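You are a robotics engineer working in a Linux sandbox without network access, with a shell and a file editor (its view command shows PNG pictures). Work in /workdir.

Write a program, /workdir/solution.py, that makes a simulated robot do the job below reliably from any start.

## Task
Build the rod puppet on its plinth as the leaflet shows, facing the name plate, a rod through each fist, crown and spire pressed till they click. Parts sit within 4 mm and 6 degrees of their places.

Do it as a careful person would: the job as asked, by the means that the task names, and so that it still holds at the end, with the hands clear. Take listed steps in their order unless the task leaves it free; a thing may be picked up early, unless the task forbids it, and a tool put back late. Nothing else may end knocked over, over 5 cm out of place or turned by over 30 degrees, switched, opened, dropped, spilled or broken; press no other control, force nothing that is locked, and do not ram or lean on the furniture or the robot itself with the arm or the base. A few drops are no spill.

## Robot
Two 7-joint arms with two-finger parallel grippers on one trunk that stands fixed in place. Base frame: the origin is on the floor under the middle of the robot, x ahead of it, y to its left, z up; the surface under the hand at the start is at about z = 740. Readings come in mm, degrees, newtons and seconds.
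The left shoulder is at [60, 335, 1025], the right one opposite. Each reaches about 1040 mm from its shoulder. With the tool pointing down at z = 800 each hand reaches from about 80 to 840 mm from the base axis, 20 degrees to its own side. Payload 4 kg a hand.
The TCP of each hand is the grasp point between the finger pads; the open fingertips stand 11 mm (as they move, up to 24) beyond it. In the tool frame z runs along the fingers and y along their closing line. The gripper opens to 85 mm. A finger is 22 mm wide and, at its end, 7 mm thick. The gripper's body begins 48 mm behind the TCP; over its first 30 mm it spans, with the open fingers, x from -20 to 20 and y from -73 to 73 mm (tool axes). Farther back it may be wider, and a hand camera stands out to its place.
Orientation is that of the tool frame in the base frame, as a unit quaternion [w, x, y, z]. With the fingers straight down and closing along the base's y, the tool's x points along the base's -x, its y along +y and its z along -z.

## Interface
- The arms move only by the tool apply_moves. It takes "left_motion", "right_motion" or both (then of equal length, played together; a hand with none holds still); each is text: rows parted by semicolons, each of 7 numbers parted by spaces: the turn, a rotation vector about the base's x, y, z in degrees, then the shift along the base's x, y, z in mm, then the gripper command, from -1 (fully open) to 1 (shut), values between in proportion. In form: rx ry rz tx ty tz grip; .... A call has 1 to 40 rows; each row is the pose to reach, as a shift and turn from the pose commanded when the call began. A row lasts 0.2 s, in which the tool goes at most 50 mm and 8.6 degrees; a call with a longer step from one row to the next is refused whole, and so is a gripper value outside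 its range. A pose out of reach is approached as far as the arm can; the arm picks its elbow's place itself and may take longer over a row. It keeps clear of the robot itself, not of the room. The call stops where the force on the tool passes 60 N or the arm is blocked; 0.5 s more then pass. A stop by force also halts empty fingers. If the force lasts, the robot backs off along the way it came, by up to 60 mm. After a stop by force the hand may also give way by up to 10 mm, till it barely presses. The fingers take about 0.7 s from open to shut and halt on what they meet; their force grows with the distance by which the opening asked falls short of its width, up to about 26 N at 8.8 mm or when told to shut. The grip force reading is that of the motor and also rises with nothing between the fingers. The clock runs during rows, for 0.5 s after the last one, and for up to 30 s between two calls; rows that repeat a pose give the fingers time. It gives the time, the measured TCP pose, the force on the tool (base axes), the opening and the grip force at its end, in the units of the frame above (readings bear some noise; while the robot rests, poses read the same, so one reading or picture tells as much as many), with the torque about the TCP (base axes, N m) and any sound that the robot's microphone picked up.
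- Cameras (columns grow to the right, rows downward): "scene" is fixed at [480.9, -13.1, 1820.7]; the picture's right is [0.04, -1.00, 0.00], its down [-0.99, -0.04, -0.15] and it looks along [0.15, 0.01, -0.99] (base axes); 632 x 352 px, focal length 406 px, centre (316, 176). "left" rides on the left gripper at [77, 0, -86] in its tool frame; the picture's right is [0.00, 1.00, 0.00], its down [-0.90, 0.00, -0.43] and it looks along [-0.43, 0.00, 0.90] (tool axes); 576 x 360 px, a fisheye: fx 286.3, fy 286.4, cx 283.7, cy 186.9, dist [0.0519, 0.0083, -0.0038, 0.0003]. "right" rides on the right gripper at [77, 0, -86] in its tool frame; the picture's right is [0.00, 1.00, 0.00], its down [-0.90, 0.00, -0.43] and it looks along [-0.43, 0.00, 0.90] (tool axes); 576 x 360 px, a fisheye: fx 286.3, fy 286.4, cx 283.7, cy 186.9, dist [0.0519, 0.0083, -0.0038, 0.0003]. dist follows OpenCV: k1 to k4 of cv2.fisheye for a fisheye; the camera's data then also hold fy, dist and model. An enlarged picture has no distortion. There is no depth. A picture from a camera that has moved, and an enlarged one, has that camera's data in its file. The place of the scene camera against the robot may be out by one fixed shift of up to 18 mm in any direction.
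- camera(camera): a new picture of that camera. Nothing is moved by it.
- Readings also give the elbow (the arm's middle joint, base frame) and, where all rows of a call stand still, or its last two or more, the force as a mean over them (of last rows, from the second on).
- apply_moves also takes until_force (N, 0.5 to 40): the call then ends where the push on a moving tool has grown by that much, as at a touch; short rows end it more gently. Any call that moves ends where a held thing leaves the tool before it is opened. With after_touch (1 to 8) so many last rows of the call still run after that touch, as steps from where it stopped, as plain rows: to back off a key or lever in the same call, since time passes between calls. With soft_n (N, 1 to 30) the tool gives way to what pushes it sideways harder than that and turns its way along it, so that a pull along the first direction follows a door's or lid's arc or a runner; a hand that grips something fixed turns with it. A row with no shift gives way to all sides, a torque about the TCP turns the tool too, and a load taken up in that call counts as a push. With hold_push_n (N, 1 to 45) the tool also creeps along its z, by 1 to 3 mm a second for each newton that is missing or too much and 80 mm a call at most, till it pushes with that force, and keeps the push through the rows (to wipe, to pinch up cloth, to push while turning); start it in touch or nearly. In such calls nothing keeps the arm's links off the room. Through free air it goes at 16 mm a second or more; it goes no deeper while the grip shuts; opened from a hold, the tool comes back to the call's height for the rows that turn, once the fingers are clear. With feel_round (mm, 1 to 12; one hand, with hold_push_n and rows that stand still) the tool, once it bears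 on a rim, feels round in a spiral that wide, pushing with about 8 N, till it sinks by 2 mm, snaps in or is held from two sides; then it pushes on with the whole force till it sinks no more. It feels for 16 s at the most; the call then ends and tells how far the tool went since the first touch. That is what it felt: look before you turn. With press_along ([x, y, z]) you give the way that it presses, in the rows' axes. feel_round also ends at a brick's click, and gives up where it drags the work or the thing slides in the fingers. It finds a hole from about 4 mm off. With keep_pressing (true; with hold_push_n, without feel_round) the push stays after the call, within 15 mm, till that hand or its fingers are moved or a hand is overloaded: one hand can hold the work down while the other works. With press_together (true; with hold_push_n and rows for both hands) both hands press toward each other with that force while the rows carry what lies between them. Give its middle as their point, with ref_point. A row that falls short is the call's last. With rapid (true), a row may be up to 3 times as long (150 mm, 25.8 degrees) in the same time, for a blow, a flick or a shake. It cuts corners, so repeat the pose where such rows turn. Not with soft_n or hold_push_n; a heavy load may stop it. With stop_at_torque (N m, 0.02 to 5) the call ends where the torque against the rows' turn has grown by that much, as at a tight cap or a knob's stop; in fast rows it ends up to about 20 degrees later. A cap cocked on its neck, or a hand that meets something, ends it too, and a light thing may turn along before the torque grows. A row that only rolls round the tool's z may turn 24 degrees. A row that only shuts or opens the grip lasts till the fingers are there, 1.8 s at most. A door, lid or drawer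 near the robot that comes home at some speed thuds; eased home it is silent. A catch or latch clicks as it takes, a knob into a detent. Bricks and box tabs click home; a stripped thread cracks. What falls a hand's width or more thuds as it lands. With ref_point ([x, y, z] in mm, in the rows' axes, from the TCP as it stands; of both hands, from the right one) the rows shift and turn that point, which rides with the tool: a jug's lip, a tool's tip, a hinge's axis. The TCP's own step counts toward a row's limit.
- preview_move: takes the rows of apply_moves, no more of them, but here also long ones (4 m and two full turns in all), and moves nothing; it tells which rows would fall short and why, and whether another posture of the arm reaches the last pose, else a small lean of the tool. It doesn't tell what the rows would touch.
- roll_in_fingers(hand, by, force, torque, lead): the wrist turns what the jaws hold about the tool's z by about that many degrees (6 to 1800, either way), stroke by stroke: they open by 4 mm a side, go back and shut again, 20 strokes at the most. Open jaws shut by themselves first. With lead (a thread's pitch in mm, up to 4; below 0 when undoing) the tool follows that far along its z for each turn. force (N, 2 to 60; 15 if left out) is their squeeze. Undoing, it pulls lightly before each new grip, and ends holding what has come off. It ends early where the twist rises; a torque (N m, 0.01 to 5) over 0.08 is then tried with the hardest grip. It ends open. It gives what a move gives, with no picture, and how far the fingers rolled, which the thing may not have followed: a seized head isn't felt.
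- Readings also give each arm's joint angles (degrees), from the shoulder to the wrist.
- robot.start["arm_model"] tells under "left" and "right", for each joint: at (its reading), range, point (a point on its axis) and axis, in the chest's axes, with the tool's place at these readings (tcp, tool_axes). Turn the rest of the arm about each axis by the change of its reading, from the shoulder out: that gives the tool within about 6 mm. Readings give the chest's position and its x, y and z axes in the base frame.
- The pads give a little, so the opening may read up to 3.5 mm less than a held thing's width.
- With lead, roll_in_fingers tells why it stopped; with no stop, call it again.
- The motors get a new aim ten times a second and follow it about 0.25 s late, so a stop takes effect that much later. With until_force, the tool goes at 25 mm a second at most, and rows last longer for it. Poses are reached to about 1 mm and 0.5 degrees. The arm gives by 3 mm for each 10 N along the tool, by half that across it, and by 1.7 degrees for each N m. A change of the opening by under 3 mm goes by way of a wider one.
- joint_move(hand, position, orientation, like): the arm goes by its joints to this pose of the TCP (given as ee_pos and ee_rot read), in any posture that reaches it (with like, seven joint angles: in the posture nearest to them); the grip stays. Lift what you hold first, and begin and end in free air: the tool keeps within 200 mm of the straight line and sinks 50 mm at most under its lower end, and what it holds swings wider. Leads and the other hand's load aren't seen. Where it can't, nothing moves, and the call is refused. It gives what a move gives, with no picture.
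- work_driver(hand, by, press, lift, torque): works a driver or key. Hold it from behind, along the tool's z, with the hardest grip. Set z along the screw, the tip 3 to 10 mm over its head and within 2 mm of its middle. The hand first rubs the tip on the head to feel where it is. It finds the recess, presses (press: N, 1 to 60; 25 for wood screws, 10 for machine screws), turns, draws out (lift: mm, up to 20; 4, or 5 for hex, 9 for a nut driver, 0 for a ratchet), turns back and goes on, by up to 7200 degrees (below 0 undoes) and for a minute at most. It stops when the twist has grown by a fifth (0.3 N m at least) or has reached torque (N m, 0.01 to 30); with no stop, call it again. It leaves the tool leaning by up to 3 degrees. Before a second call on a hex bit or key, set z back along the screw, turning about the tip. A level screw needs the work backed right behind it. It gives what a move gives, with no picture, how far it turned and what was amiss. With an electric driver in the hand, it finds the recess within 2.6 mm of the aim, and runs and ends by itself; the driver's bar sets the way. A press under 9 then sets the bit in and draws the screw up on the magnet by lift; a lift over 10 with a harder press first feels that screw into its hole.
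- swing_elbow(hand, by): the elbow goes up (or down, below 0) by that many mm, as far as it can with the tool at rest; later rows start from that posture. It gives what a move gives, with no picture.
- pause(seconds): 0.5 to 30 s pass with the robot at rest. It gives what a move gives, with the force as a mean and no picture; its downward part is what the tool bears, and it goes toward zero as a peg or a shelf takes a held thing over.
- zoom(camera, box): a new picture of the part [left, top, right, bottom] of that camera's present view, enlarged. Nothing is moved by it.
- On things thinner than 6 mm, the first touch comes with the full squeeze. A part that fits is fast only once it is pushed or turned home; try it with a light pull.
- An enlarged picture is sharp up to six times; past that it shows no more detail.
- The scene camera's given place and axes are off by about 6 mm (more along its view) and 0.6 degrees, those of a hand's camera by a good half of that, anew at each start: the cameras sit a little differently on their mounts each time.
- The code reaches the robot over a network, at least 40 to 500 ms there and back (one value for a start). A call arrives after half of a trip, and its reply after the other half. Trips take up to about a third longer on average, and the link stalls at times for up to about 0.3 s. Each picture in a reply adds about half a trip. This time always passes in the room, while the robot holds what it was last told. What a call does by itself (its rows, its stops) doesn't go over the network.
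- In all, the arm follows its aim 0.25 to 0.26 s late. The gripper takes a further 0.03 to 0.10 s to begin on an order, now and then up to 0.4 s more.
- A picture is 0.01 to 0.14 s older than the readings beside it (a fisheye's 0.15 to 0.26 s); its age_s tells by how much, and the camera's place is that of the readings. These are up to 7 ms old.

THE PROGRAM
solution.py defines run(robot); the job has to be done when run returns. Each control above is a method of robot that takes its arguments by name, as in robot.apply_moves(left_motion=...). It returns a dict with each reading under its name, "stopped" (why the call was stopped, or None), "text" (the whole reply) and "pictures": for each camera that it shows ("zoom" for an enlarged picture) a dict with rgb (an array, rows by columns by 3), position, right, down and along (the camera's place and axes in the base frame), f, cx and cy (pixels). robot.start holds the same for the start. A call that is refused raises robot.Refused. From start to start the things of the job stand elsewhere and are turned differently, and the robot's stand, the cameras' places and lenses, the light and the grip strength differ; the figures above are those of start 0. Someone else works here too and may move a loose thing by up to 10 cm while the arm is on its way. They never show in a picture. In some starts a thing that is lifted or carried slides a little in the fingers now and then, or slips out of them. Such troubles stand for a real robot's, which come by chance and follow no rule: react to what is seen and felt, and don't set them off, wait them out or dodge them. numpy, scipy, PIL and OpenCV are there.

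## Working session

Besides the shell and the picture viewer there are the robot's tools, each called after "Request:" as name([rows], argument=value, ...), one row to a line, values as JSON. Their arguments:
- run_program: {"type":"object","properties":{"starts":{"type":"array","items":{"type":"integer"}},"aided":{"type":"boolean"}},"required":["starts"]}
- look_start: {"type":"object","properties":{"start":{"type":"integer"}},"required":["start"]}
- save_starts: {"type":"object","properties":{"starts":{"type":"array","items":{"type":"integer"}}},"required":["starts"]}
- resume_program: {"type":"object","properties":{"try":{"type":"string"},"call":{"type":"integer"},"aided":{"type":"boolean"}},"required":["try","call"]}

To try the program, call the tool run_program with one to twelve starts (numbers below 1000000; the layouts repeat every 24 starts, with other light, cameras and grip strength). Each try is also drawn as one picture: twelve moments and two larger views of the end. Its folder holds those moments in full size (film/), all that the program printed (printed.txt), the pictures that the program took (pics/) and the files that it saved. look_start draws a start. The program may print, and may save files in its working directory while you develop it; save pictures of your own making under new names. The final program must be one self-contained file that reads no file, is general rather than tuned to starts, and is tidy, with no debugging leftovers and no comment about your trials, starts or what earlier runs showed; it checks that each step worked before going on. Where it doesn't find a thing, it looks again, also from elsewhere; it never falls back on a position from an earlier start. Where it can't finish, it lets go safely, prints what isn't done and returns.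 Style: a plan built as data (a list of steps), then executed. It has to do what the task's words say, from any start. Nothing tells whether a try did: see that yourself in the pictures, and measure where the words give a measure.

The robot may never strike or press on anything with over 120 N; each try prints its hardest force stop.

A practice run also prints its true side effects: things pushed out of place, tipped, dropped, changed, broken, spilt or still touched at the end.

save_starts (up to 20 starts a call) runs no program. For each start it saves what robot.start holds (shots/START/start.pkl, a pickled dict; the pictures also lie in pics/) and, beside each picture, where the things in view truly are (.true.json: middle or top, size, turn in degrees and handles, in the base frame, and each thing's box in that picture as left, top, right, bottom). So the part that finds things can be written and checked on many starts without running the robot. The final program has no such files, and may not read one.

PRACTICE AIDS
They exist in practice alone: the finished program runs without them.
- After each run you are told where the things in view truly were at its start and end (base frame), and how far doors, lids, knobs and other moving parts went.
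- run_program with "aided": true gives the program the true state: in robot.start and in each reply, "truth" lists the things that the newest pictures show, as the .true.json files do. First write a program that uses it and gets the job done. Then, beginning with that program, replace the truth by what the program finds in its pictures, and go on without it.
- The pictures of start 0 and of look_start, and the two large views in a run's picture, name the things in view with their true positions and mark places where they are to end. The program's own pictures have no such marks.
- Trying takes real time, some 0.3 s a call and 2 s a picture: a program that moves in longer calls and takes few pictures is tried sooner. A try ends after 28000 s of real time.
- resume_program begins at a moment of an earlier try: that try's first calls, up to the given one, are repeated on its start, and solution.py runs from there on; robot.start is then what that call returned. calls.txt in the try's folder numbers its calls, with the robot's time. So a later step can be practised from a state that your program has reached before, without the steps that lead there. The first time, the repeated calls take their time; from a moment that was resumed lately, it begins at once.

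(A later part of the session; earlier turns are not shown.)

```bash
cd /workdir; cat src/45_search.py src/50_room.py
```

```text
# ------------------------------------------------------------------------------------ finding things

UPRIGHT, ANY_WAY = np.array([1, 1, 0.05, 0.02, 0.02, 1]), np.ones(6)
DIRECTIONS = heading(137.508 * np.arange(80), np.degrees(np.arcsin(np.linspace(-0.99, 0.99, 80))))
SPOTS = np.stack(np.meshgrid(np.arange(300, 1100, 6.0), np.arange(-800, 700, 6.0), 0), -1)[:, :, 0]


@lru_cache(maxsize=None)
def aspects(shape):
    """Points on a shape and, in turns, points just off it; their colours; and how much each counts from
    each direction: the former where they show, the latter where they lie beside the outline."""
    points, normals, colours = (v[:300] for v in shape.surface)
    body, far = Body("", shape, np.eye(4)), 20 * shape.radius
    halo = points + unit(normals + unit(points - shape.centre)) * (4 + 0.05 * shape.radius)
    weight = np.mean(colours[:, None] == colours, 1) ** -0.4 * np.where(colours == WOOD, 0.3, 1)
    weights = np.zeros((len(points), 2, len(DIRECTIONS)), np.float32)
    for k, direction in enumerate(DIRECTIONS):
        lifted = points + 1.5 * shape.cell * normals
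        shows = (normals @ direction > 0.25) & ~hidden(lifted, far * direction, [body], ())
        beside = ~hidden(halo - 2 * shape.radius * direction, far * direction, [body], (), 2.5)
        weights[:, :, k] = np.c_[shows, beside] * weight[:, None] / weight.mean()
    return np.stack([points, halo], 1).reshape(-1, 3), np.repeat(colours, 2), weights.reshape(-1, len(DIRECTIONS))


@lru_cache(maxsize=None)
def rests(shape):
    """Rotations in which a shape may come to lie on a table, the likely ones more often."""
    hull, weight = ConvexHull(shape.cloud), shape.surface[0].mean(0)
    downs = Rotation.random(300, np.random.default_rng(0)).apply(Z)
    for _ in range(40):
        downs = downs[:, None] + 0.06 * np.vstack([np.zeros(3), DIRECTIONS[::6]])
        heights = (unit(downs) @ (hull.points[hull.vertices] - weight).T).max(-1)
        downs = unit(downs[np.arange(len(downs)), heights.argmin(1)])
    return rot([swing(down, -Z) for down in downs])


def showing(views, body, most=None):
    """The views that show a body, the sharpest first."""
    def sharpness(view):
        pixels = view.project(place(body.pose, body.shape.surface[0][:40]))
        seen = np.mean(sample(view.colours, pixels) > 0)
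        return seen * (seen > 0.3) * view.lens["f"] / norm(body.centre - view.eye)

    return [view for view in sorted(views, key=sharpness, reverse=True)[:most] if sharpness(view) > 0]


@dataclass(order=True)
class Find:
    """A pose for a body, with how well its edges and its colours match the pictures there."""
    quality: float = 0.0
    match: float = 0.0
    colour: float = -0.3
    pose: np.ndarray = field(default=None, compare=False)

    @property
    def sure(self):
        return self.match > 0.72 and self.quality > 0.53


class Evidence:
    """The colours in some views, less those that the known bodies account for."""

    def __init__(self, views, known, table=None):
        self.views, self.known, self.table = views, known, table
        self.maps = [view.colours_without(known) for view in views]

    def _shown(self, points):
        """For each view: the sets of points that lie near its frame, and the colours there."""
        for view, image in zip(self.views, self.maps):
            rows = np.flatnonzero(view.holds(view.project(points[:, 0]), -view.size[0] / 4))
            if len(rows):
                yield view, rows, sample(image, view.project(points[rows]))

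    def votes(self, points, colour):
        """From -1 to 1, how far the views agree that the points have this colour."""
        total, count = np.zeros((2, len(points)))
        for _, rows, shown in self._shown(points[:, None]):
            total[rows] += 2 * (shown[:, 0] & colour > 0) - 1.0 * (shown[:, 0] > 0)
            count[rows] += shown[:, 0] > 0
        return total / (count + 0.7)

    def agreement(self, shape, poses, count=120):
        """From -1 to 1, how far the views show the shape's colours at these poses, and not round them."""
        points, colours, weights = (v[:2 * count] for v in aspects(shape))
        sums = np.zeros((4, len(poses)))
        for view, rows, shown in self._shown(place(poses, points).astype(np.float32)):
            sight = place(inv(poses[rows]), view.eye) - shape.centre
            counted = weights.T[(sight @ DIRECTIONS.T).argmax(1)] * (shown > 0)
            own = counted * (shown & colours > 0)
            sums[:, rows] += [own[:, ::2].sum(1), counted[:, ::2].sum(1), own[:, 1::2].sum(1), counted[:, 1::2].sum(1)]
        return (2 * sums[0] - sums[1]) / (sums[1] + 0.15 * count) - 0.8 * (sums[2] + 0.5) / (sums[3] + 2)

    def table_sides(self):
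        """The lines that bound the table top, as outward normals and offsets."""
        blue = self.votes(SPOTS.reshape(-1, 3) + Z * TABLE_Z, BLUE).reshape(SPOTS.shape[:2]) > 0.5
        patches = ndimage.label(ndimage.binary_opening(blue, np.ones((4, 4))))[0]
        sizes = np.bincount(patches.ravel(), blue.ravel() & (patches.ravel() > 0))
        return ConvexHull(SPOTS[sizes[patches] > 0.15 * sizes.max(), :2]).equations

    def overhang(self, points):
        return np.max(points[..., :2] @ self.table[:, :2].T + self.table[:, 2], -1)

    def misfit(self, shape, poses):
        """A measure of how far the poses lie off the table, or within it or a known body."""
        points = place(poses, shape.surface[0][:30])
        depth = np.maximum(TABLE_Z - points[..., 2], -clearance(points[..., None, :], self.known, 0.0, False))
        return np.clip(depth / 3 - 1, 0, 2).mean(1) + np.clip(self.overhang(points.mean(1)) / 50, 0, None)

    def guesses(self, shape, upright):
        """Poses on the table that put the shape's most telling colour where the pictures show it."""
        rng = np.random.default_rng(0)
        spots, floors = SPOTS[self.overhang(SPOTS) < 10], [TABLE_Z] + [TABLE_Z + TRAY_HEIGHT] * (shape.cell == 1)
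        points, normals, colours = shape.surface
        colour = min((c for c in np.unique(colours) if np.mean(colours == c) > 0.06),
                     key=lambda c: [bool(c & common) for common in (WOOD, WHITE, CANE, BROWN, BLACK, GOLD, RED)])
        marks = (points - 2 * normals)[colours == colour][:500]
        if upright:
            turns = rot(Z * rng.uniform(0, 360, (1500, 1)))
        else:
            turns = np.concatenate([rot(Z * rng.uniform(0, 360, (3000, 1))) @ np.tile(rests(shape), (10, 1, 1)),
                                    Rotation.random(3000, rng).as_matrix()])
        rises = np.percentile(marks[:, 2] - shape.low[2], [30, 85]) if upright else [6, 15, 30]
        anchors = np.vstack([spots + Z * (floor + rise) for floor in floors for rise in rises])
        anchors = anchors[clearance(anchors[:, None], self.known, 0.0, False) > -2]
        votes = self.votes(anchors, colour)
        anchors, votes = anchors[votes >= 0.6 * max(votes.max(), 0)], votes[votes >= 0.6 * max(votes.max(), 0)]
        if not len(anchors):
            return np.zeros((0, 4, 4))
        cell, crowd = np.unique(anchors[:, :2] // 40, axis=0, return_inverse=True, return_counts=True)[1:]
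        chance = (votes + 0.01) ** 2 / np.sqrt(crowd[cell.ravel()])
        anchors = anchors[rng.choice(len(anchors), len(turns), p=chance / chance.sum())]
        poses = pose(anchors - np.einsum("nij,nj->ni", turns, marks[rng.integers(len(marks), size=len(turns))]), turns)
        if upright:
            levels = np.array(floors) - shape.low[2]
            poses[:, 2, 3] = levels[abs(poses[:, 2, 3:] - levels).argmin(1)]
        return poses

    def climb(self, shape, poses, freedom, reach=1.0):
        """The few distinct poses, bred from these, that agree best with the colours."""
        if not len(poses):
            return poses
        rng = np.random.default_rng(0)
        scale = reach * freedom * np.repeat([3 + 0.1 * shape.radius, 14], 3)
        for count, keep, jitter in ((25, 50, 1), (45, 30, 0.7), (70, 16, 0.45), (100, 8, 0.25), (160, 3, 0)):
            order = np.argsort(self.misfit(shape, poses) - self.agreement(shape, poses, count))[:600]
            marks, best = place(poses[order], shape.landmarks), []
            while len(order) and len(best) < keep:
                best.append(order[0])
                far = norm(marks - marks[0], axis=-1).mean(1) > 2 + 0.15 * shape.radius
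                order, marks = order[far], marks[far]
            poses = parents = poses[best]
            if jitter:
                poses = np.repeat(parents, 400 // keep, 0)
                change = rng.normal(size=(len(poses), 6)) * scale * jitter * rng.uniform(0.3, 1, (len(poses), 1))
                centres, turn = place(poses, shape.centre), rot(change[:, 3:])
                moves = pose(centres + change[:, :3] - np.einsum("nij,nj->ni", turn, centres), turn)
                poses = np.concatenate([parents, moves @ poses])
        return poses

    def weigh(self, body, poses, root, play=0.5):
        """Fits a copy of the body from each of the poses, and gives the best outcome."""
        trial, finds = Body(body.name, body.shape), [Find()]
        for trial.pose in poses:
            views = showing(self.views, trial, 5)
            if views and self.agreement(body.shape, trial.pose[None])[0] > max(f.colour for f in finds) - 0.15:
                match = fit({trial: root}, views, self.known, play)[trial].match
                colour = self.agreement(body.shape, trial.pose[None], 300)[0]
                finds.append(Find((match + colour / 2) / 1.5, match, colour, trial.pose))
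        return max(finds)

    def polish(self, body, find, root, play=0.5):
        """Fits again, widely and then narrowly, for as long as that helps."""
        while find.quality and not find.sure:
            wide = self.weigh(body, [find.pose], 3 * root, play)
            again = max(wide, self.weigh(body, [wide.pose if wide.quality else find.pose], root, play))
            if again.quality < find.quality + 0.02:
                return max(find, again)
            find = again
        return find

# ------------------------------------------------------------------------------- room and clearance

WALL_POINT, WALL_NORMAL = np.array([400, -600, 0.0]), heading(81)
TRUNK = np.array([(0, 0, z, 150) for z in (750, 870, 990)] + [(-60, 0, z, 110) for z in (1110, 1230, 1350)]
                 + [(60, y, z, 60) for y in (-335, 335) for z in (780, 860, 940)], float)


class Trouble(Exception):
    """Something didn't go as planned."""


class NoWay(Trouble):
    """A hand can't get to where it should."""


class Lost(Trouble):
    """A thing isn't where it was thought to be."""


class Stuck(Trouble):
    """A part is held in a way that is of no use."""


def finger_end(opening):
    """How far the fingertips stand beyond the TCP."""
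    return min(24, math.sqrt(57.15 ** 2 - (opening / 2 - 5) ** 2) - 32)


@lru_cache(maxsize=None)
def gripper(opening):
    """Spheres (x, y, z, radius) that fill a hand in its tool frame."""
    w, e = opening / 2, finger_end(opening)
    knuckle = np.array([55 + opening / 12, -64 - opening / 3.7])
    finger = [(x, w + 3.2, e - z, 3.2) for x in (-8, -2.7, 2.7, 8) for z in (3.2, 9, 15, 21, 27, 34)]
    finger += [(x, w + y, e - 1, 1) for x in (-10, 10) for y in (1, 6)]
    finger += [(x, w + 8, e - z, 4.8) for x in (-3, 3) for z in (9, 16, 23, 30, 36)]
    finger += [(x, w + 16, e - 44, 8) for x in (-6, 6)]
    for t in (0, 0.3, 0.6):
        finger += [(x, w + 6 + t * (6.7 - w), e - 43 - t * (33 + e), 6.5) for x in (-13, 0, 13)]
    for t in (0, 0.33, 0.66, 1):
        finger += [(x, *(1 - t) * np.array([w + 26, e - 48]) + t * knuckle, 9) for x in (-7, 7)]
    finger += [(x, 11, -60, 11) for x in (-6, 6)] + [(0, 22, -82, 20), (0, 42, -82, 14), (58, 27, -151, 25)]
    body = [(0, 0, -115, 41), (0, 0, -145, 44), (0, 0, -180, 47), (0, 0, -220, 47), (0, 0, -260, 48), (0, 0, -305, 56),
            (-40, 0, -92, 18), (-40, 0, -113, 18), (82, 0, -100, 20), (62, 0, -113, 13), (44, 0, -122, 13),
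            (58, 0, -151, 25)]
    return np.vstack([finger, np.array(finger) * [1, -1, 1, 1], body])


def moved(T, spheres):
    centres = place(T, spheres[:, :3])
    return np.concatenate([centres, np.broadcast_to(spheres[:, 3:], centres.shape[:-1] + (1,))], -1)


def apart(spheres, others):
    """The least distance between each set of spheres and one other set."""
    sets = spheres.reshape(-1, *spheres.shape[-2:])
    least = np.empty(len(sets))
    for i, own in enumerate(sets):
        squares = np.sum(own[:, :3] ** 2, 1)[:, None] + np.sum(others[:, :3] ** 2, 1) - 2 * own[:, :3] @ others[:, :3].T
        least[i] = (np.sqrt(np.maximum(squares, 0)) - own[:, 3:] - others[:, 3]).min()
    return least.reshape(spheres.shape[:-2])


def bounds_clearance(points):
    return np.minimum(points[..., 2] - TABLE_Z, (points - WALL_POINT) @ WALL_NORMAL)


def clearance(spheres, bodies, enough=40.0, bounded=True):
    """The least distance of each set of spheres or points from the bodies, the table and the wall."""
    points, radii = spheres[..., :3].reshape(-1, 3), spheres[..., 3:].sum(-1).ravel()
    free = np.minimum(bounds_clearance(points) - radii, enough) if bounded else np.full(len(points), enough)
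    squares = np.sum(points ** 2, 1)
    for body in bodies:
        centre = body.centre
        near = squares - 2 * points @ centre + centre @ centre < (body.shape.radius + radii + enough) ** 2
        if near.any():
            free[near] = np.minimum(free[near], body.distance(points[near]) - radii[near])
    return free.reshape(spheres.shape[:-1]).min(-1)
```

```bash
cd /workdir; cat src/55_hand.py
```

```text
# ------------------------------------------------------------------------------------------- hands

WIDE_BERTH, NARROW_BERTH = (28.0, 0.2), (14.0, 0.05)
LINKS = 12
EMPTY = 2.5


class Hand:
    """One arm with its gripper and camera."""

    def __init__(self, robot, side, things):
        self.robot, self.side, self.things = robot, side, things
        self.chain = Chain(robot.start["arm_model"][side], np.array(robot.start["chest position"]))
        self.other = self.load = self.hold = None
        self.read(robot.start)
        self.aim, self.lag, self.opening = self.tool, np.zeros(3), 85.0
        self.camera = Camera(self)

    def read(self, reply):
        w, x, y, z = reply[f"{self.side}_ee_rot"]
        self.tool = pose(reply[f"{self.side}_ee_pos"], Rotation.from_quat([x, y, z, w]).as_matrix())
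        self.q = np.array(reply[f"{self.side}_joint angles"], float)
        self.force = np.array(reply[f"{self.side}_force"], float)
        self.width = reply[f"{self.side}_width"]
        if self.load:
            self.load.pose = self.tool @ self.hold

    def call(self, control, **arguments):
        reply = control(**arguments)
        self.other.read(reply)
        self.read(reply)
        for hand in (self, self.other):
            if hand.load and hand.width < EMPTY:
                lost, hand.load, hand.aim = hand.load, None, hand.tool
                lost.pose = None
                raise Lost(f"the {lost.name} slipped out of the fingers")
        return reply

    def rest(self, seconds=0.5):
        return self.call(self.robot.pause, seconds=seconds)

    @property
    def obstacles(self):
        return [b for b in self.things if b.pose is not None and b is not self.load and b is not self.other.load]

    def spheres(self, q=None, tool=None, loaded=True):
        """The spheres of arm, hand and load: as they are now, or in these postures."""
        if q is None:
            q, tool = self.q, self.tool
        own, elbow, wrist = self.chain.forward(q)
        shares = np.linspace(0, 1, 7)[:, None]
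        elbow, wrist = elbow[..., None, :], wrist[..., None, :]
        links = np.concatenate([self.chain.shoulder + shares[1:] * (elbow - self.chain.shoulder),
                                elbow + shares[1:] * (wrist - elbow)], -2)
        links = np.concatenate([links, np.full(links.shape[:-1] + (1,), 55.0)], -1)
        carried = gripper(round(min(85, max(self.width, 0))))
        if self.load and loaded:
            cloud = self.load.shape.cloud
            cloud = cloud[::max(1, len(cloud) // 80)]
            carried = np.vstack([carried, np.c_[place(self.hold, cloud), np.full(len(cloud), 2.0)]])
        return np.concatenate([links, moved(own if tool is None else tool, carried)], -2)

    def clearance(self, q, tool=None):
        spheres = self.spheres(q, tool)
        return np.minimum.reduce([clearance(spheres, self.obstacles), apart(spheres, self.other.spheres()),
                                  apart(spheres[..., 6:, :], TRUNK)])

    def reaches(self, ways):
        """Whether the wrist is within the arm's length and well over the table all along each way."""
        wrists = ways[..., :3, 3] - WRIST_TO_TCP * ways[..., :3, 2]
        return np.all((norm(wrists - self.chain.shoulder, axis=-1) < UPPER_LINK + LOWER_LINK - 8)
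                      & (wrists[..., 2] > TABLE_Z + 60), 1)

    def efforts(self, ways):
        """For each way (a few tool poses) and posture: what it costs, and the joint angles along it."""
        q = self.chain.postures(ways)
        elbow = self.chain.forward(q)[1]
        cost = self.chain.strain(q) + np.tile((SWIVELS - 15) / 70, 2) ** 2
        cost += np.clip(120 - bounds_clearance(elbow), 0, None) / 40
        cost[(bounds_clearance(elbow) < 70) | (elbow[..., 1] * self.chain.outward < 60) | (elbow[..., 2] < 960)] = np.inf
        steps = abs(np.diff(q, axis=1, append=q[:, -1:])).max((1, 3))
        return np.where(steps < 50, cost.max(1), np.inf), np.swapaxes(q, 1, 2)

    def choices(self, ways, costs, margin, avoid=None):
        """The ways whose start is clear by the margin and whose arm is clear all along, the cheapest
        first: their number, and the joint angles and spheres along them."""
        costs = np.where(self.reaches(ways), costs, np.inf)
        rows = np.argsort(costs)[:min(1500, np.isfinite(costs).sum())]
        if not len(rows):
            return
        effort, q = self.efforts(ways[rows])
        effort = effort + abs(q[:, :, 0] - self.q).max(-1) / 70 + costs[rows, None]
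        order = np.argsort(effort, axis=None)[:np.isfinite(effort).sum()]
        failures = np.zeros(len(rows))
        for i, k in zip(*np.unravel_index(order, effort.shape)):
            if failures[i] < 8:
                spheres = self.spheres(q[i, k], ways[rows[i]])
                if (avoid is not None and apart(spheres[:, LINKS:], avoid).min() < 0
                        or clearance(spheres[0, LINKS:], self.obstacles) < margin):
                    failures[i] = np.inf
                elif (clearance(spheres[:, :LINKS], self.obstacles).min() > 15 and apart(spheres[:, 6:], TRUNK).min() > 5
                      and (avoid is None or apart(spheres[:, :LINKS], avoid).min() > 0)):
                    failures[i] += 4
                    yield rows[i], q[i, k], spheres
                else:
                    failures[i] += 1

    def go(self, ways, costs=0.0, margin=4.0, avoid=None):
        """Goes to the start of the cheapest way that it can reach, and tells which that is."""
        other = self.other.spheres() + [0, 0, 0, margin]
        choices = self.choices(ways, costs, margin, other if avoid is None else np.vstack([other, avoid]))
        tried = []
        for i, q, _ in itertools.islice(choices, 6):
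            if max(gap(ways[i, 0], self.tool)) < 1.5 or self._travel(ways[i, 0], q[0], *WIDE_BERTH):
                return i
            tried.append((i, q))
        for i, q in tried[:3]:
            if self._travel(ways[i, 0], q[0], *NARROW_BERTH):
                return i
        raise NoWay(f"the {self.side} hand finds no clear way")

    def _travel(self, target, goal, margin, slope):
        """Follows a clear route by the joints, in shorter legs where a long one is refused."""
        for longest in (150, 50, 20):
            route = self._route(goal, margin, slope)
            if route is None:
                return False
            with contextlib.suppress(self.robot.Refused):
                for q in [q for leg in zip(route, route[1:]) for q in self._halts(*leg, longest)][:-1]:
                    self._joint_move(self.chain.forward(q)[0], q)
                self._joint_move(target, goal)
                return True
        return False

    def _halts(self, a, b, longest):
        """Postures on the way from a to b between which the tool goes nearly straight."""
        way = self.chain.forward(np.linspace(a, b, 20))[0][:, :3, 3]
        if (abs(b - a).max() <= longest and way[:, 2].min() > min(way[0, 2], way[-1, 2]) - 35
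                and norm(way - np.linspace(way[0], way[-1], 20), axis=1).max() < 170):
            return [b]
        middle = max(np.linspace(a, b, 11)[4:7], key=lambda q: min(abs(q[5]), 25))
        return self._halts(a, middle, longest) + self._halts(middle, b, longest)

    def _waypoints(self, goal, ends):
        """This posture, the goal, and clear postures near them, raised above them and scattered between."""
        nodes, rng = [self.q, goal], np.random.default_rng(0)
        for q, end in zip(nodes[:2], ends):
            backs = [shifted(end, up * Z - back * end[:3, 2]) for up in (0, 50, 120, 220) for back in (0, 50, 120)]
            options = self.chain.postures(np.array(backs[1:]))
            nodes += list(options[np.arange(len(options)), norm(options - q, axis=-1).argmin(1)])
            for lean, bend in itertools.product((12, q[1] - 15, q[1]), (45, 70, 95)):
                nodes += [np.r_[q[0], lean, q[2], bend, wrist[4:]] for wrist in (self.q, goal)]
        scatter = rng.normal(size=(300, 7)) * rng.uniform(8, 35, (300, 1)) - rng.random((300, 1)) * [0, 25, 0, 15, 0, 0, 0]
        nodes = np.vstack([nodes, self.q + rng.random((300, 1)) * (goal - self.q) + scatter])
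        usable = np.all((nodes > self.chain.limits[:, 0] + 5) & (nodes < self.chain.limits[:, 1] - 5), 1)
        usable &= (nodes[:, 1] > 8) & (nodes[:, 3] > 20) & (abs(nodes[:, 5]) > 12)
        free = np.zeros(len(nodes))
        free[usable] = self.clearance(nodes[usable])
        return nodes[(free > np.where(np.arange(len(nodes)) < len(nodes) - 300, 8, 32)) | (np.arange(len(nodes)) < 2)]

    def _route(self, goal, margin, slope):
        """Postures from here to the goal with straight ways between them, or None.  The ways are clear
        by the margin, and by less towards both ends."""
        error = self.tool[:3, 3] - self.chain.forward(self.q)[0][:3, 3]
        ends, rooms = (self.tool, self.chain.forward(goal)[0]), (self.clearance(self.q, self.tool), self.clearance(goal))

        def clear(a, b):
            q = np.linspace(a, b, int(abs(b - a).max() / 1.5) + 3)
            tools = shifted(self.chain.forward(q)[0], error * np.exp(-abs(q - self.q).max(1, keepdims=True) / 20))
            need = np.minimum(margin, np.min([room - 2 + slope * norm((tools - end)[:, :3, 3], axis=1)
                                              for end, room in zip(ends, rooms)], 0))
            return all(np.all(self.clearance(q[k::4], tools[k::4]) >= need[k::4]) for k in (2, 0, 1, 3) if k < len(q))

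        if clear(self.q, goal):
            return [self.q, goal]
        nodes = self._waypoints(goal, ends)
        change = nodes[:, None] - nodes
        costs = abs(change).max(-1) + 0.3 * norm(change, axis=-1) + 25
        costs[0, 1], checked = np.inf, set()
        for _ in range(150):
            before = dijkstra(costs, indices=0, return_predecessors=True)[1]
            if before[1] < 0:
                break
            path = [1]
            while path[0]:
                path.insert(0, before[path[0]])
            for leg in zip(path, path[1:]):
                if leg not in checked and not clear(*nodes[list(leg)]):
                    costs[leg] = np.inf
                    costs[:, [i for i in leg if i > 1]] += 6
                    break
                checked.add(leg)
            else:
                return list(nodes[path])
        return None

    def _joint_move(self, target, q):
        x, y, z, w = Rotation.from_matrix(target[:3, :3]).as_quat().tolist()
        reply = self.call(self.robot.joint_move, hand=self.side, position=target[:3, 3].tolist(),
                          orientation=[w, x, y, z], like=q.tolist())
        self.aim = self.tool if reply["stopped"] else target
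        self.lag = (self.tool - self.aim)[:3, 3] / 2
        if reply["stopped"]:
            raise Trouble(f"the {self.side} arm was stopped: {reply['stopped']}")

    def slide(self, target=None, opening=None, step=30.0, settle=1, **options):
        """Moves the tool along a straight line, so many mm a row, and sets the fingers."""
        start, target = self.aim, self.aim if target is None else target
        self.opening = self.opening if opening is None else float(np.clip(opening, 0, 85))
        distance, turn = gap(target, start)
        count = min(max(1, math.ceil(distance / step), math.ceil(turn / min(6, step))), 40 - settle)
        way = between(start, target, np.minimum(np.arange(1, count + settle + 1) / count, 1))
        rows = np.c_[rotvec(way[:, :3, :3] @ start[:3, :3].T), way[:, :3, 3] - start[:3, 3],
                     np.full(len(way), 1 - self.opening / 42.5)]
        motion = "; ".join(" ".join(f"{v:.3f}" for v in row) for row in rows)
        reply = self.call(self.robot.apply_moves, **{f"{self.side}_motion": motion}, **options)
        self.aim = target
        if "on the row's line" in (reply["stopped"] or "") and distance > 0.1:
            done = (self.tool[:3, 3] - start[:3, 3]) @ (target[:3, 3] - start[:3, 3]) / distance ** 2
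            self.aim = between(start, target, [np.clip(done, 0, 1)])[0]
        elif reply["stopped"]:
            self.aim = self.tool
        else:
            self.lag = (self.lag + (self.tool - self.aim)[:3, 3]) / 2
        return reply

    def open(self):
        if self.opening < 85 and not self.load:
            self.slide(opening=85)

    def let_go(self, least=0.0):
        """Opens the fingers a little and draws them back along themselves."""
        self.load = None
        self.slide(opening=max(self.width + FINGER_PLAY, least), settle=2)
        self.slide(backed(self.aim, [25])[0], step=4, settle=0, until_force=8)
        self.slide(backed(self.aim, [BACK_OFF - 25])[0], step=15)

    def carry(self, target, **options):
        """Moves the load along a straight line to this pose."""
        wanted = target @ inv(self.hold)
        return self.slide(pose(wanted[:3, 3] - self.lag, wanted[:3, :3] @ self.tool[:3, :3].T @ self.aim[:3, :3]), **options)

    def viewpoints(self, point, directions, distances, glances=(0,)):
        """Tool poses from which the camera sees a point clear of the fingers: at every roll, and
        looking past it sideways by these angles."""
        directions = np.reshape(directions, (-1, 1, 1, 3))
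        rolls = rot(Z * np.arange(0, 360, 30.0)[:, None])[:, None] @ rot(np.outer(glances, Y)) @ rot(X * -14)
        eyes = point - directions * np.reshape(distances, (-1, 1, 1))
        return (pose(eyes, axes_from(directions, np.cross(directions, [0.01, 0, 1])) @ rolls.reshape(-1, 3, 3))
                @ inv(self.camera.mount)).reshape(-1, 4, 4)


class Camera:
    """The camera that rides on a hand."""

    def __init__(self, hand):
        self.hand, self.lens = hand, hand.robot.start["pictures"][hand.side]
        self.mount = inv(hand.tool) @ camera_pose(self.lens)
        self.correction, self.colour_table = np.eye(4), None

    def balance(self, views):
        """Learns the camera's colours from the table top, the bluest of what it shows."""
        tones = np.vstack([v.table_tones() for v in views if v.camera is self])
        warmth = tones[:, 0] + tones[:, 1]
        self.colour_table = colour_table(np.median(tones[warmth < np.percentile(warmth, 20) + 0.07], 0))

    @property
    def pose(self):
        return self.hand.tool @ self.mount @ self.correction

    def screens(self):
        """The spheres of the robot that may stand in the way."""
        spheres = np.vstack([h.spheres(loaded=False) for h in (self.hand, self.hand.other)])
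        return spheres[norm(spheres[:, :3] - self.pose[:3, 3], axis=1) > spheres[:, 3] + 25]

    def view(self, points=None):
        """A new view: of all, or enlarged to hold the points; None if they are out of sight."""
        robot, side = self.hand.robot, self.hand.side
        if points is None:
            return View(robot.camera(camera=side)["pictures"][side], self, self.screens())
        size = np.array(self.lens["rgb"].shape[1::-1])
        pixels = to_pixels(self.lens, self.pose, points)
        if not np.all((pixels > 0) & (pixels < size), 1).any():
            return None
        low, high = np.clip(pixels.min(0) - 4, 0, size), np.clip(pixels.max(0) + 4, 0, size)
        half = np.maximum((high - low) / 2, size[0] / 14)
        middle = np.clip((low + high) / 2, half, size - half)
        box = np.rint([*middle - half, *middle + half]).astype(int).tolist()
        return View(robot.zoom(camera=side, box=box)["pictures"]["zoom"], self, self.screens())
```

```bash
cd /workdir; cat src/60_scene.py src/65_grasps.py
```

```text
# ------------------------------------------------------------------------------------------- scene

WORK_AREA = np.array([660, -70, 760.0])
UNSEEN = Shape([block(750, -50, 330, 560, TABLE_Z, 990, WOOD), block(1000, -100, 150, 330, TABLE_Z, 1130, WOOD)], cell=15)
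FOUND, SEEN_WELL, GONE = 0.45, 0.55, -0.55


def box_round(point, half, height=40):
    return point + np.array(list(itertools.product((-half, half), (-half, half), (-height / 2, height / 2))))


def extent(*bodies, margin=8):
    return np.vstack([place(body.pose, body.shape.cloud) + side * margin for body in bodies for side in (-1, 1)])


def standing(shape):
    """How far a thing that stands upright may be from a first guess."""
    return spread([2 * shape.cell, 2 * shape.cell, 1], [0.3, 0.3, 2])


def overlaps(shape, T, bodies):
    points = place(T, shape.surface[0][:100])
    return any(np.mean(body.distance(points) < 2) > 0.4 for body in bodies)


class Scene:
    """Both hands, and all that their cameras have shown of the things on the table."""

    def __init__(self, robot, parts):
        self.parts = parts
        self.plinth, self.leaflet = Body("plinth", PLINTH), Body("leaflet", LEAFLET)
        self.trays = [Body("limb tray", LIMB_TRAY), Body("body tray", BODY_TRAY)]
        self.unseen = Body("what hasn't been seen", UNSEEN, np.eye(4))
        self.things = [self.plinth, self.leaflet, *self.trays, *parts]
        self.built, self.table, self.surveys = [], None, 0
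        self.hands = [Hand(robot, side, self.things + [self.unseen]) for side in ("left", "right")]
        self.hands[0].other, self.hands[1].other = self.hands[::-1]

    @property
    def known(self):
        return [b for b in self.things if b.pose is not None]

    @property
    def loose(self):
        return [b for b in self.known if b in self.parts and b not in self.built + [hand.load for hand in self.hands]]

    def pictures(self, *boxes):
        """New views from both hands, enlarged to hold each of these sets of points."""
        self.hands[0].rest()
        return [view for box in boxes for hand in self.hands if (view := hand.camera.view(box))]

    def riders(self, tray):
        """The parts that a tray carries."""
        return [b for b in self.loose if b.centre[2] > TABLE_Z + TRAY_HEIGHT + 3
                and np.all(abs(place(inv(tray.pose), b.centre))[:2] < tray.shape.high[:2])]

    def locate(self, spreads, views):
        """Fits bodies to views, and notes how the loads among them sit in the fingers."""
        fits = fit(spreads, views, self.known, play=1.5)
        for hand in self.hands:
            if hand.load in spreads:
                hand.hold = inv(hand.tool) @ hand.load.pose
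        return fits

    def seek_load(self, hand, views):
        """Finds a load anew that may have slid down between the pads, or swung about them."""
        part, (tcp, closing) = hand.load, hand.tool[:3, [3, 1]].T
        down = closing * closing[2] - Z
        seeds = [shifted(turned(part.pose, closing * turn, tcp), down * drop)
                 for drop in (0, 10, 20, 30) for turn in (0, -18, 18, -36, 36)]
        root = spread([4, 1, 4], [2, 6, 2], hand.tool[:3, :3], part.centre - tcp)
        others, rng, scored = [b for b in self.known if b is not part], np.random.default_rng(0), []
        for seed in seeds:
            trial = Body(part.name, part.shape, seed)
            change, score = coarse_fit([trial], views, [trial, *others], root, rng)
            scored.append((score, nudged(seed, change, trial.centre)))
        evidence = Evidence(views, others, self.table)
        poses = [T for _, T in sorted(scored, key=lambda pair: -pair[0])[:3]]
        stayed, moved = (evidence.weigh(part, some, root / 2, 1.5) for some in ([part.pose], poses))
        if moved.quality > stayed.quality + 0.02:
            part.pose, hand.hold = moved.pose, inv(hand.tool) @ moved.pose

    def missed(self, views, bodies):
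        """Those of the bodies whose places these views show empty."""
        def gone(body):
            evidence = Evidence(showing(views, body), [b for b in self.known if b is not body])
            trial = Body(body.name, body.shape, body.pose)
            return (evidence.agreement(body.shape, body.pose[None])[0] < GONE
                    and fit({trial: standing(body.shape)}, evidence.views, evidence.known)[trial].match < 0.7)

        return [body for body in bodies if gone(body)]

    def park(self, hand, avoid=None):
        """Takes a hand up to its own side of the table."""
        poses = hand.viewpoints(WORK_AREA + 330 * hand.chain.outward * Y,
                                heading(np.array([-12, 10, -35]) * hand.chain.outward, -52), [440, 520])
        hand.go(poses[:, None], margin=20, avoid=avoid)

    def go(self, hand, ways, costs, margin=4.0, avoid=None):
        """Takes a hand to the start of the cheapest way; a free other hand makes room if need be."""
        try:
            return hand.go(ways, costs, margin, avoid)
        except NoWay:
            if hand.other.load:
                raise
        self.park(hand.other)
        return hand.go(ways, costs, margin, avoid)

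    @staticmethod
    def _pictures(hand, *boxes):
        hand.rest()
        return [view for box in boxes if (view := hand.camera.view(box))]

    def visit(self, hand, point, azimuth, elevation, *boxes, distance=440):
        """Views from about this direction, whole (None) or enlarged; none if it is out of reach."""
        azimuth, elevation = azimuth * hand.chain.outward + 17 * math.sin(2 * self.surveys), elevation + self.surveys
        turns = np.array([0, -10, 10, -25, 25])
        poses = hand.viewpoints(point, heading(azimuth + turns, elevation), [distance, distance + 40])
        try:
            hand.go(poses[:, None], np.repeat(abs(turns) / 25, len(poses) // len(turns)), margin=10)
        except NoWay:
            return []
        return self._pictures(hand, *boxes)

    def survey(self, seats_in_use=()):
        """Looks at the whole table, from other places each time, and finds every loose thing anew."""
        middle, views = box_round(WORK_AREA, 170), []
        sides = {hand: WORK_AREA + 300 * hand.chain.outward * Y for hand in self.hands}
        for hand in self.hands:
            views += self.visit(hand, sides[hand], -12, -52, None)
        for hand in self.hands:
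            views += self.visit(hand, WORK_AREA, -60, -55, None, middle)
            views += self.visit(hand, WORK_AREA, 0, -84, None, middle, box_round(sides[hand], 170))
            views += self.visit(hand, WORK_AREA, 5, -48, None, middle)
            views += self.visit(hand, sides[hand], -12, -52, box_round(sides[hand], 190))
        self.surveys += 1
        if self.table is None:
            for hand in self.hands:
                hand.camera.balance(views)
            self.table = Evidence(views, []).table_sides()
        loose = [part for part in self.parts if part not in self.built and all(part is not h.load for h in self.hands)]
        seen_before = [(b.shape, b.pose) for b in self.known]
        seats = {part: inv(self.plinth.pose) @ part.pose for part in self.built}
        for body in (self.plinth, self.leaflet, *self.trays, *loose, *seats):
            body.pose = None
        self._find([self.plinth], views, seen_before, 4 if self.unseen.pose is not None else 0.5)
        if self.plinth.pose is None:
            raise Lost("the plinth wasn't found")
        for part, seat in seats.items():
            part.pose = self.plinth.pose @ seat
        if self.unseen.pose is not None:
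            self._calibrate(views, (4, 1.5))
        self._find([self.leaflet, *self.trays], views, seen_before)
        for tray in self.trays:
            if tray.pose is not None and any(HOMES.get(part.shape, [None])[0] is tray.shape for part in loose):
                hand = max(self.hands, key=lambda h: h.chain.outward * tray.centre[1])
                for azimuth, elevation in ((0, -80), (30, -55), (-45, -55)):
                    views += self.visit(hand, tray.centre, azimuth, elevation, box_round(tray.centre, 150))
        homes = [(shape, tray.pose @ pose(home)) for shape, (holder, places) in HOMES.items() for home in places
                 for tray in self.trays if tray.shape is holder and tray.pose is not None]
        self._find(loose, views, seen_before + homes + [(shape, self.plinth.pose @ seat) for shape, seat in seats_in_use])
        for body in (self.leaflet, *self.trays):
            if body.pose is None and self.unseen.pose is not None:
                raise Lost(f"the {body.name} wasn't found")
            if body.pose is None:
                body.pose = next((T for shape, T in seen_before if shape is body.shape), None)
        if self.unseen.pose is not None:
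            self.unseen.pose = None
            self._calibrate(views + self._close_ups(), (2.5, 1))

    def _close_ups(self):
        """Near views of the plinth from both hands, each turned another way."""
        views, top = [], place(self.plinth.pose, PLINTH.cloud)
        for hand in self.hands:
            point = self.plinth.pose[:3, 3]
            views += self.visit(hand, point, 0, -82, top, distance=210)
            with contextlib.suppress(NoWay):
                hand.go(turned(hand.tool, np.outer([100, -100, 70, -70], Z), point)[:, None], [0, 0, 2, 2], margin=15)
                views += self._pictures(hand, top)
            views += self.visit(hand, point, -45, -50, top, distance=220)
            self.park(hand)
        return views

    def _find(self, bodies, views, expected, play=0.5):
        """Finds bodies, the large ones first: where they are expected, else standing anywhere, else lying anyhow."""
        for searching in (False, True):
            for body in sorted(bodies, key=lambda b: -b.shape.bulk):
                hints = [T for shape, T in expected if shape is body.shape and not overlaps(shape, T, self.known)]
                if body.pose is not None or not (searching or hints):
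                    continue
                evidence = Evidence(views, self.known, self.table)
                best = evidence.weigh(body, hints, standing(body.shape), play)
                if searching:
                    best = max(best, self._seek_standing(evidence, body, play))
                    if body in self.parts and not best.sure:
                        best = max(best, self._seek_lying(evidence, body, hints))
                if best.sure or searching and best.quality > FOUND:
                    body.pose = best.pose

    def _seek_standing(self, evidence, body, play):
        shape = body.shape
        poses = evidence.climb(shape, evidence.guesses(shape, True), UPRIGHT)
        if body is self.plinth or body in self.trays:
            poses = [*poses[:2], *(turned(T, Z * 180, place(T, shape.centre)) for T in poses[:1])]
        best = evidence.weigh(body, poses, standing(shape), play)
        if body not in self.parts:
            best = evidence.polish(body, best, standing(shape), play)
        if best.quality and (body is self.plinth or body in self.trays):
            either = best.pose, turned(best.pose, Z * 180, place(best.pose, shape.centre))
            best = evidence.weigh(body, [max(either, key=lambda T: self._rightness(evidence, shape, T, play))],
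                                  standing(shape), play)
        return best

    @staticmethod
    def _rightness(evidence, shape, T, play):
        """How well a board is turned: the plinth shows it by its holes and plate, a tray by its load."""
        board = Body("", shape, T)
        if shape is PLINTH:
            return fit({board: standing(shape)}, showing(evidence.views, board), evidence.known, play)[board].match
        return sum(evidence.agreement(part, T @ pose(places)).sum() for part, (tray, places) in HOMES.items() if tray is shape)

    @staticmethod
    def _seek_lying(evidence, body, hints):
        poses = [T for seeds in (evidence.guesses(body.shape, False), np.reshape(hints, (-1, 4, 4)))
                 for T in evidence.climb(body.shape, seeds, ANY_WAY)]
        return evidence.polish(body, evidence.weigh(body, poses, spread(2, 5)), spread(1.5, 4))

    def _calibrate(self, views, doubts):
        """Corrects the cameras' places so that all views agree on the plinth."""
        others = [b for b in self.known if b is not self.plinth]
        for doubt in doubts:
            sightings = []
            for view in showing(views, self.plinth):
                alone = Body("plinth", PLINTH, self.plinth.pose)
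                found = fit({alone: spread([doubt] * 3, [doubt / 4] * 3)}, [view], others)[alone]
                sightings.append((view, alone.pose, found))
            calibrate(self.plinth, sightings)
            for view in views:
                view.pose = view.given @ view.camera.correction

# ------------------------------------------------------------------------------------------ grasps

FINGER_PLAY, BACK_OFF, LIFT = 10.0, 65.0, 65.0


def across(point, direction, cost=0.0):
    """A place to pinch a part along one direction."""
    return np.array(point, float), [direction], cost


def around(point, axis, cost=0.0):
    """A place to pinch a part along any direction square to an axis."""
    axis = unit(axis)
    return np.array(point, float), rot(np.outer(np.arange(0, 180, 30), axis)) @ (Z if axis[1] else Y), cost


PINCHES = {
    CENTRE_ROD: [across((0, 0, z), Y, cost) for z, cost in ((200, 0), (160, 0), (112, 0), (70, 1))],
    HAND_ROD: [across((0, 0, z), Y, cost) for z, cost in ((189, 0), (150, 1), (110, 1))],
    SKIRT: [across((0, 0, z), Y) for z in (80, 55, 30)],
    BELT: [across((0, 0, 7), Y), across((0, 0, 9.5), Y), across((14, 0, 7), Z, 1)],
    COLLAR: [*(across((0, 0, z), Y) for z in (5, 7, 9.3)), across((9, 0, 5), Z, 2)],
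    TORSO: [across((0, 0, 47), X, 0.5), around((0, 0, 6), Z, 0.5), across((0, 0, 45), Y), across((0, 29, 33), X, 1),
            across((22, 0, 44), Y, 1.5), across((-22, 0, 44), Y, 1.5)],
    WING: [across((0, 0, -8), X, 4), *(across((x, 0, z), Y) for x, z in ((0, 72), (27, 48), (-27, 48), (0, 45)))],
    HEAD: [around((0, 0, 44), Z), around((0, 0, 6), Z, 1), around((0, 0, 62), Z, 2)],
    UPPER_ARM: [around((2, 0, 4.4), X), around((13, 0, 3.4), X), around((22.2, 0, -14), Z, 0.5),
                around((25.5, 0, -28), (-5.5, 0, 21), 0.5), around((44, 0, -38), Z, 0.5), across((44, 0, -38), Z, 1),
                across((0, 0, -9), Y, 2)],
    FOREARM: [around((0, -20, 6.5), Y), around((0, 0, 6.5), Z), around((0, -50, 6.5), Z, 0.5),
              across((0, -50, 6.5), Z, 1)],
    CROWN: [across((0, 0, 4), Y), across((0, 0, 15), Y, 0.5), across((0, 0, 34), Y, 3)],
    SPIRE: [across((0, 0, 5), Y), across((0, 0, 7), Y), across((0, 0, 9.3), Y), across((0, 0, 17), Y, 3)],
    BODY_TRAY: [around((85, 42, 48), Z)],
    LIMB_TRAY: [around((x, 62, 45), Z) for x in (-85, -20)] + [around((38, y, 58), Z) for y in (45, -35)],
}


def backed(tools, distances):
    """For each tool pose, the poses so far back along the fingers."""
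    return tools[..., None, :, :] @ pose(np.outer(distances, -Z))


def raised(tools, heights):
    return pose(np.outer(heights, Z)) @ tools[..., None, :, :]


def finger_room(ways, openings, bodies, bounded=True):
    """The least clearance of the gripper along each way, a row of tool poses."""
    openings, free = np.broadcast_to(np.rint(np.minimum(openings, 85)), len(ways)), np.full(len(ways), 10.0)
    for k in range(ways.shape[1]):
        for opening in np.unique(openings[free > 0]):
            rows = np.flatnonzero((openings == opening) & (free > 0))
            free[rows] = np.minimum(free[rows], clearance(moved(ways[rows, k], gripper(opening)), bodies, 10.0, bounded))
    return free


@lru_cache(maxsize=None)
def grasps(shape):
    """Tool poses in a part's frame at which the pads meet it face to face, their openings and costs."""
    skin, found = np.vstack([shape.surface[0][:3000], shape.edges[0]]), []
    for site, closings, cost in PINCHES[shape]:
        points = skin[norm(skin - site, axis=1) < 50] - site
        for closing in closings:
            frames = rot(np.outer(np.arange(0, 360, 15), closing)) @ axes_from(closing, X if closing[2] > 0.9 else Z)
            frames = frames[..., [1, 2, 0]]
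            x, y, z = np.moveaxis(points @ frames, -1, 0)
            weight = (shape.surface[0].mean(0) - site) @ frames
            for depth, side in ((3, 0), (5, 0), (11, 0), (19, 0), (6, 6), (6, -6)):
                pads = np.array([(abs(x - side) < 11 + k) & (abs(z - depth + 18.5) < 18.5 + k) for k in (-3.5, 0, 2)])
                reach = np.array([np.where(pads, way, -99).max(-1) for way in (y, -y)])
                under, high, low = pads[1], reach[0, 1], -reach[1, 1]
                slope = (np.diff(reach, axis=1) / [[3.5], [2]]).max((0, 1))
                contacts = under & np.array([y > high[:, None] - 0.4, y < low[:, None] + 0.4])
                spots = np.array([np.sum(contacts * v, -1) / (contacts.sum(-1) + 1e-9) for v in (x, z)])
                off, (aside, ahead) = norm(spots[:, 0] - spots[:, 1], axis=0), spots.mean(1)
                costs = (cost + off / 3 + 3 * slope + abs(aside - side) / 8 + np.clip(9 - depth + ahead, 0, None) / 4
                         + np.hypot(weight[:, 0] - aside, weight[:, 2] - ahead) / 60)
                for k in np.flatnonzero((off < 3) & (slope < 0.45) & (high - low > 4) & (high - low < 78)):
                    tcp = site + frames[k] @ [side, (high[k] + low[k]) / 2, depth - finger_end(high[k] - low[k])]
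                    found += [(pose(tcp, frames[k] * flip), high[k] - low[k], costs[k]) for flip in ([1, 1, 1], [-1, -1, 1])]
    tools, widths, costs = map(np.array, zip(*found))
    own = [Body("", shape, np.eye(4))]
    clear = finger_room(backed(tools, [0, 10, 25]), widths + FINGER_PLAY, own, False) > 1.5
    return tools[clear], widths[clear], costs[clear]


def spins(shape):
    """The turns that leave a shape as it is."""
    return pose(rotation=rot(np.outer(np.arange(0, 360, 15 if shape.round else 360), Z)))


def way_costs(hand, ways, carrying, backing, widths, bodies):
    """What it costs a hand to follow each way.  The fingers are shut on the part while it makes the
    moves 'carrying' from the way's middle pose, and a little open while it makes those in 'backing'."""
    rows = np.flatnonzero(hand.reaches(ways))
    free = finger_room(raised(ways[rows, 1], carrying), widths[rows], bodies)
    rows, free = rows[free > 1], free[free > 1]
    free = np.minimum(free, finger_room(backed(ways[rows, 1], backing), widths[rows] + FINGER_PLAY, bodies))
    rows, free = rows[free > 1], free[free > 1]
    costs = np.full(len(ways), np.inf)
    for some in np.array_split(np.arange(len(rows)), len(rows) // 500 + 1):
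        if len(some):
            costs[rows[some]] = hand.efforts(ways[rows[some]])[0].min(1) + 4 * np.clip(1 - free[some] / 6, 0, 1) ** 2
    return costs


def pick_ways(hand, part, lift, tools, widths, bodies):
    """For each grasp and each of the part's spins: the way to pick the part up, and its cost."""
    at = (part.pose @ spins(part.shape) @ tools[:, None]).reshape(-1, 4, 4)
    ways = np.stack([backed(at, [BACK_OFF])[:, 0], at, shifted(at, lift * Z)], 1)
    costs = way_costs(hand, ways, [0, 8, 20, 40] if lift else [-2], [0, 8, 20, 40, BACK_OFF],
                      np.repeat(widths, len(at) // len(tools)), [b for b in bodies if b is not part])
    return ways.reshape(len(tools), -1, 3, 4, 4), costs.reshape(len(tools), -1)


def place_ways(hand, shape, seat, rise, tools, widths, bodies):
    """For each grasp and each of the part's spins: the way to lower it onto its seat, and its cost."""
    at = (seat @ spins(shape) @ tools[:, None]).reshape(-1, 4, 4)
    ways = np.stack([shifted(at, rise * Z), at, backed(at, [BACK_OFF])[:, 0]], 1)
    costs = way_costs(hand, ways, np.linspace(-1, rise, int(rise / 15) + 2), [0, 8, 20, 40, BACK_OFF],
                      np.repeat(widths, len(at) // len(tools)), bodies)
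    return ways.reshape(len(tools), -1, 3, 4, 4), costs.reshape(len(tools), -1)


def shortlist(tools, costs, most):
    """The cheapest grasps that differ clearly from each other."""
    order, best = np.argsort(costs)[:np.isfinite(costs).sum()], []
    while len(order) and len(best) < most:
        best.append(order[0])
        order = order[norm(tools[order, :3] / [0.45, 0.45, 0.45, 7] - tools[order[0], :3] / [0.45, 0.45, 0.45, 7],
                           axis=(1, 2)) > 1]
    return np.array(best, int)


def sharing_costs(tool, width, tools, widths, least=4):
    """What it costs to take a part by each of these grasps while another hand holds it."""
    giver = np.vstack([moved(tool, gripper(round(width))),
                       moved(backed(tool, [0, 15]), gripper(round(min(85, width + FINGER_PLAY)))).reshape(-1, 4)])
    free = np.array([apart(moved(backed(T, [0, 15, 40]), gripper(round(min(85, w + FINGER_PLAY)))), giver).min()
                     if np.dot(T[:3, 2], tool[:3, 2]) < 0.35 else 0 for T, w in zip(tools, widths)])
    return np.where(free > least, 3 * np.clip(1 - free / 20, 0, 1) ** 2 + tools[:, :3, 2] @ tool[:3, 2] + 1, np.inf)
```

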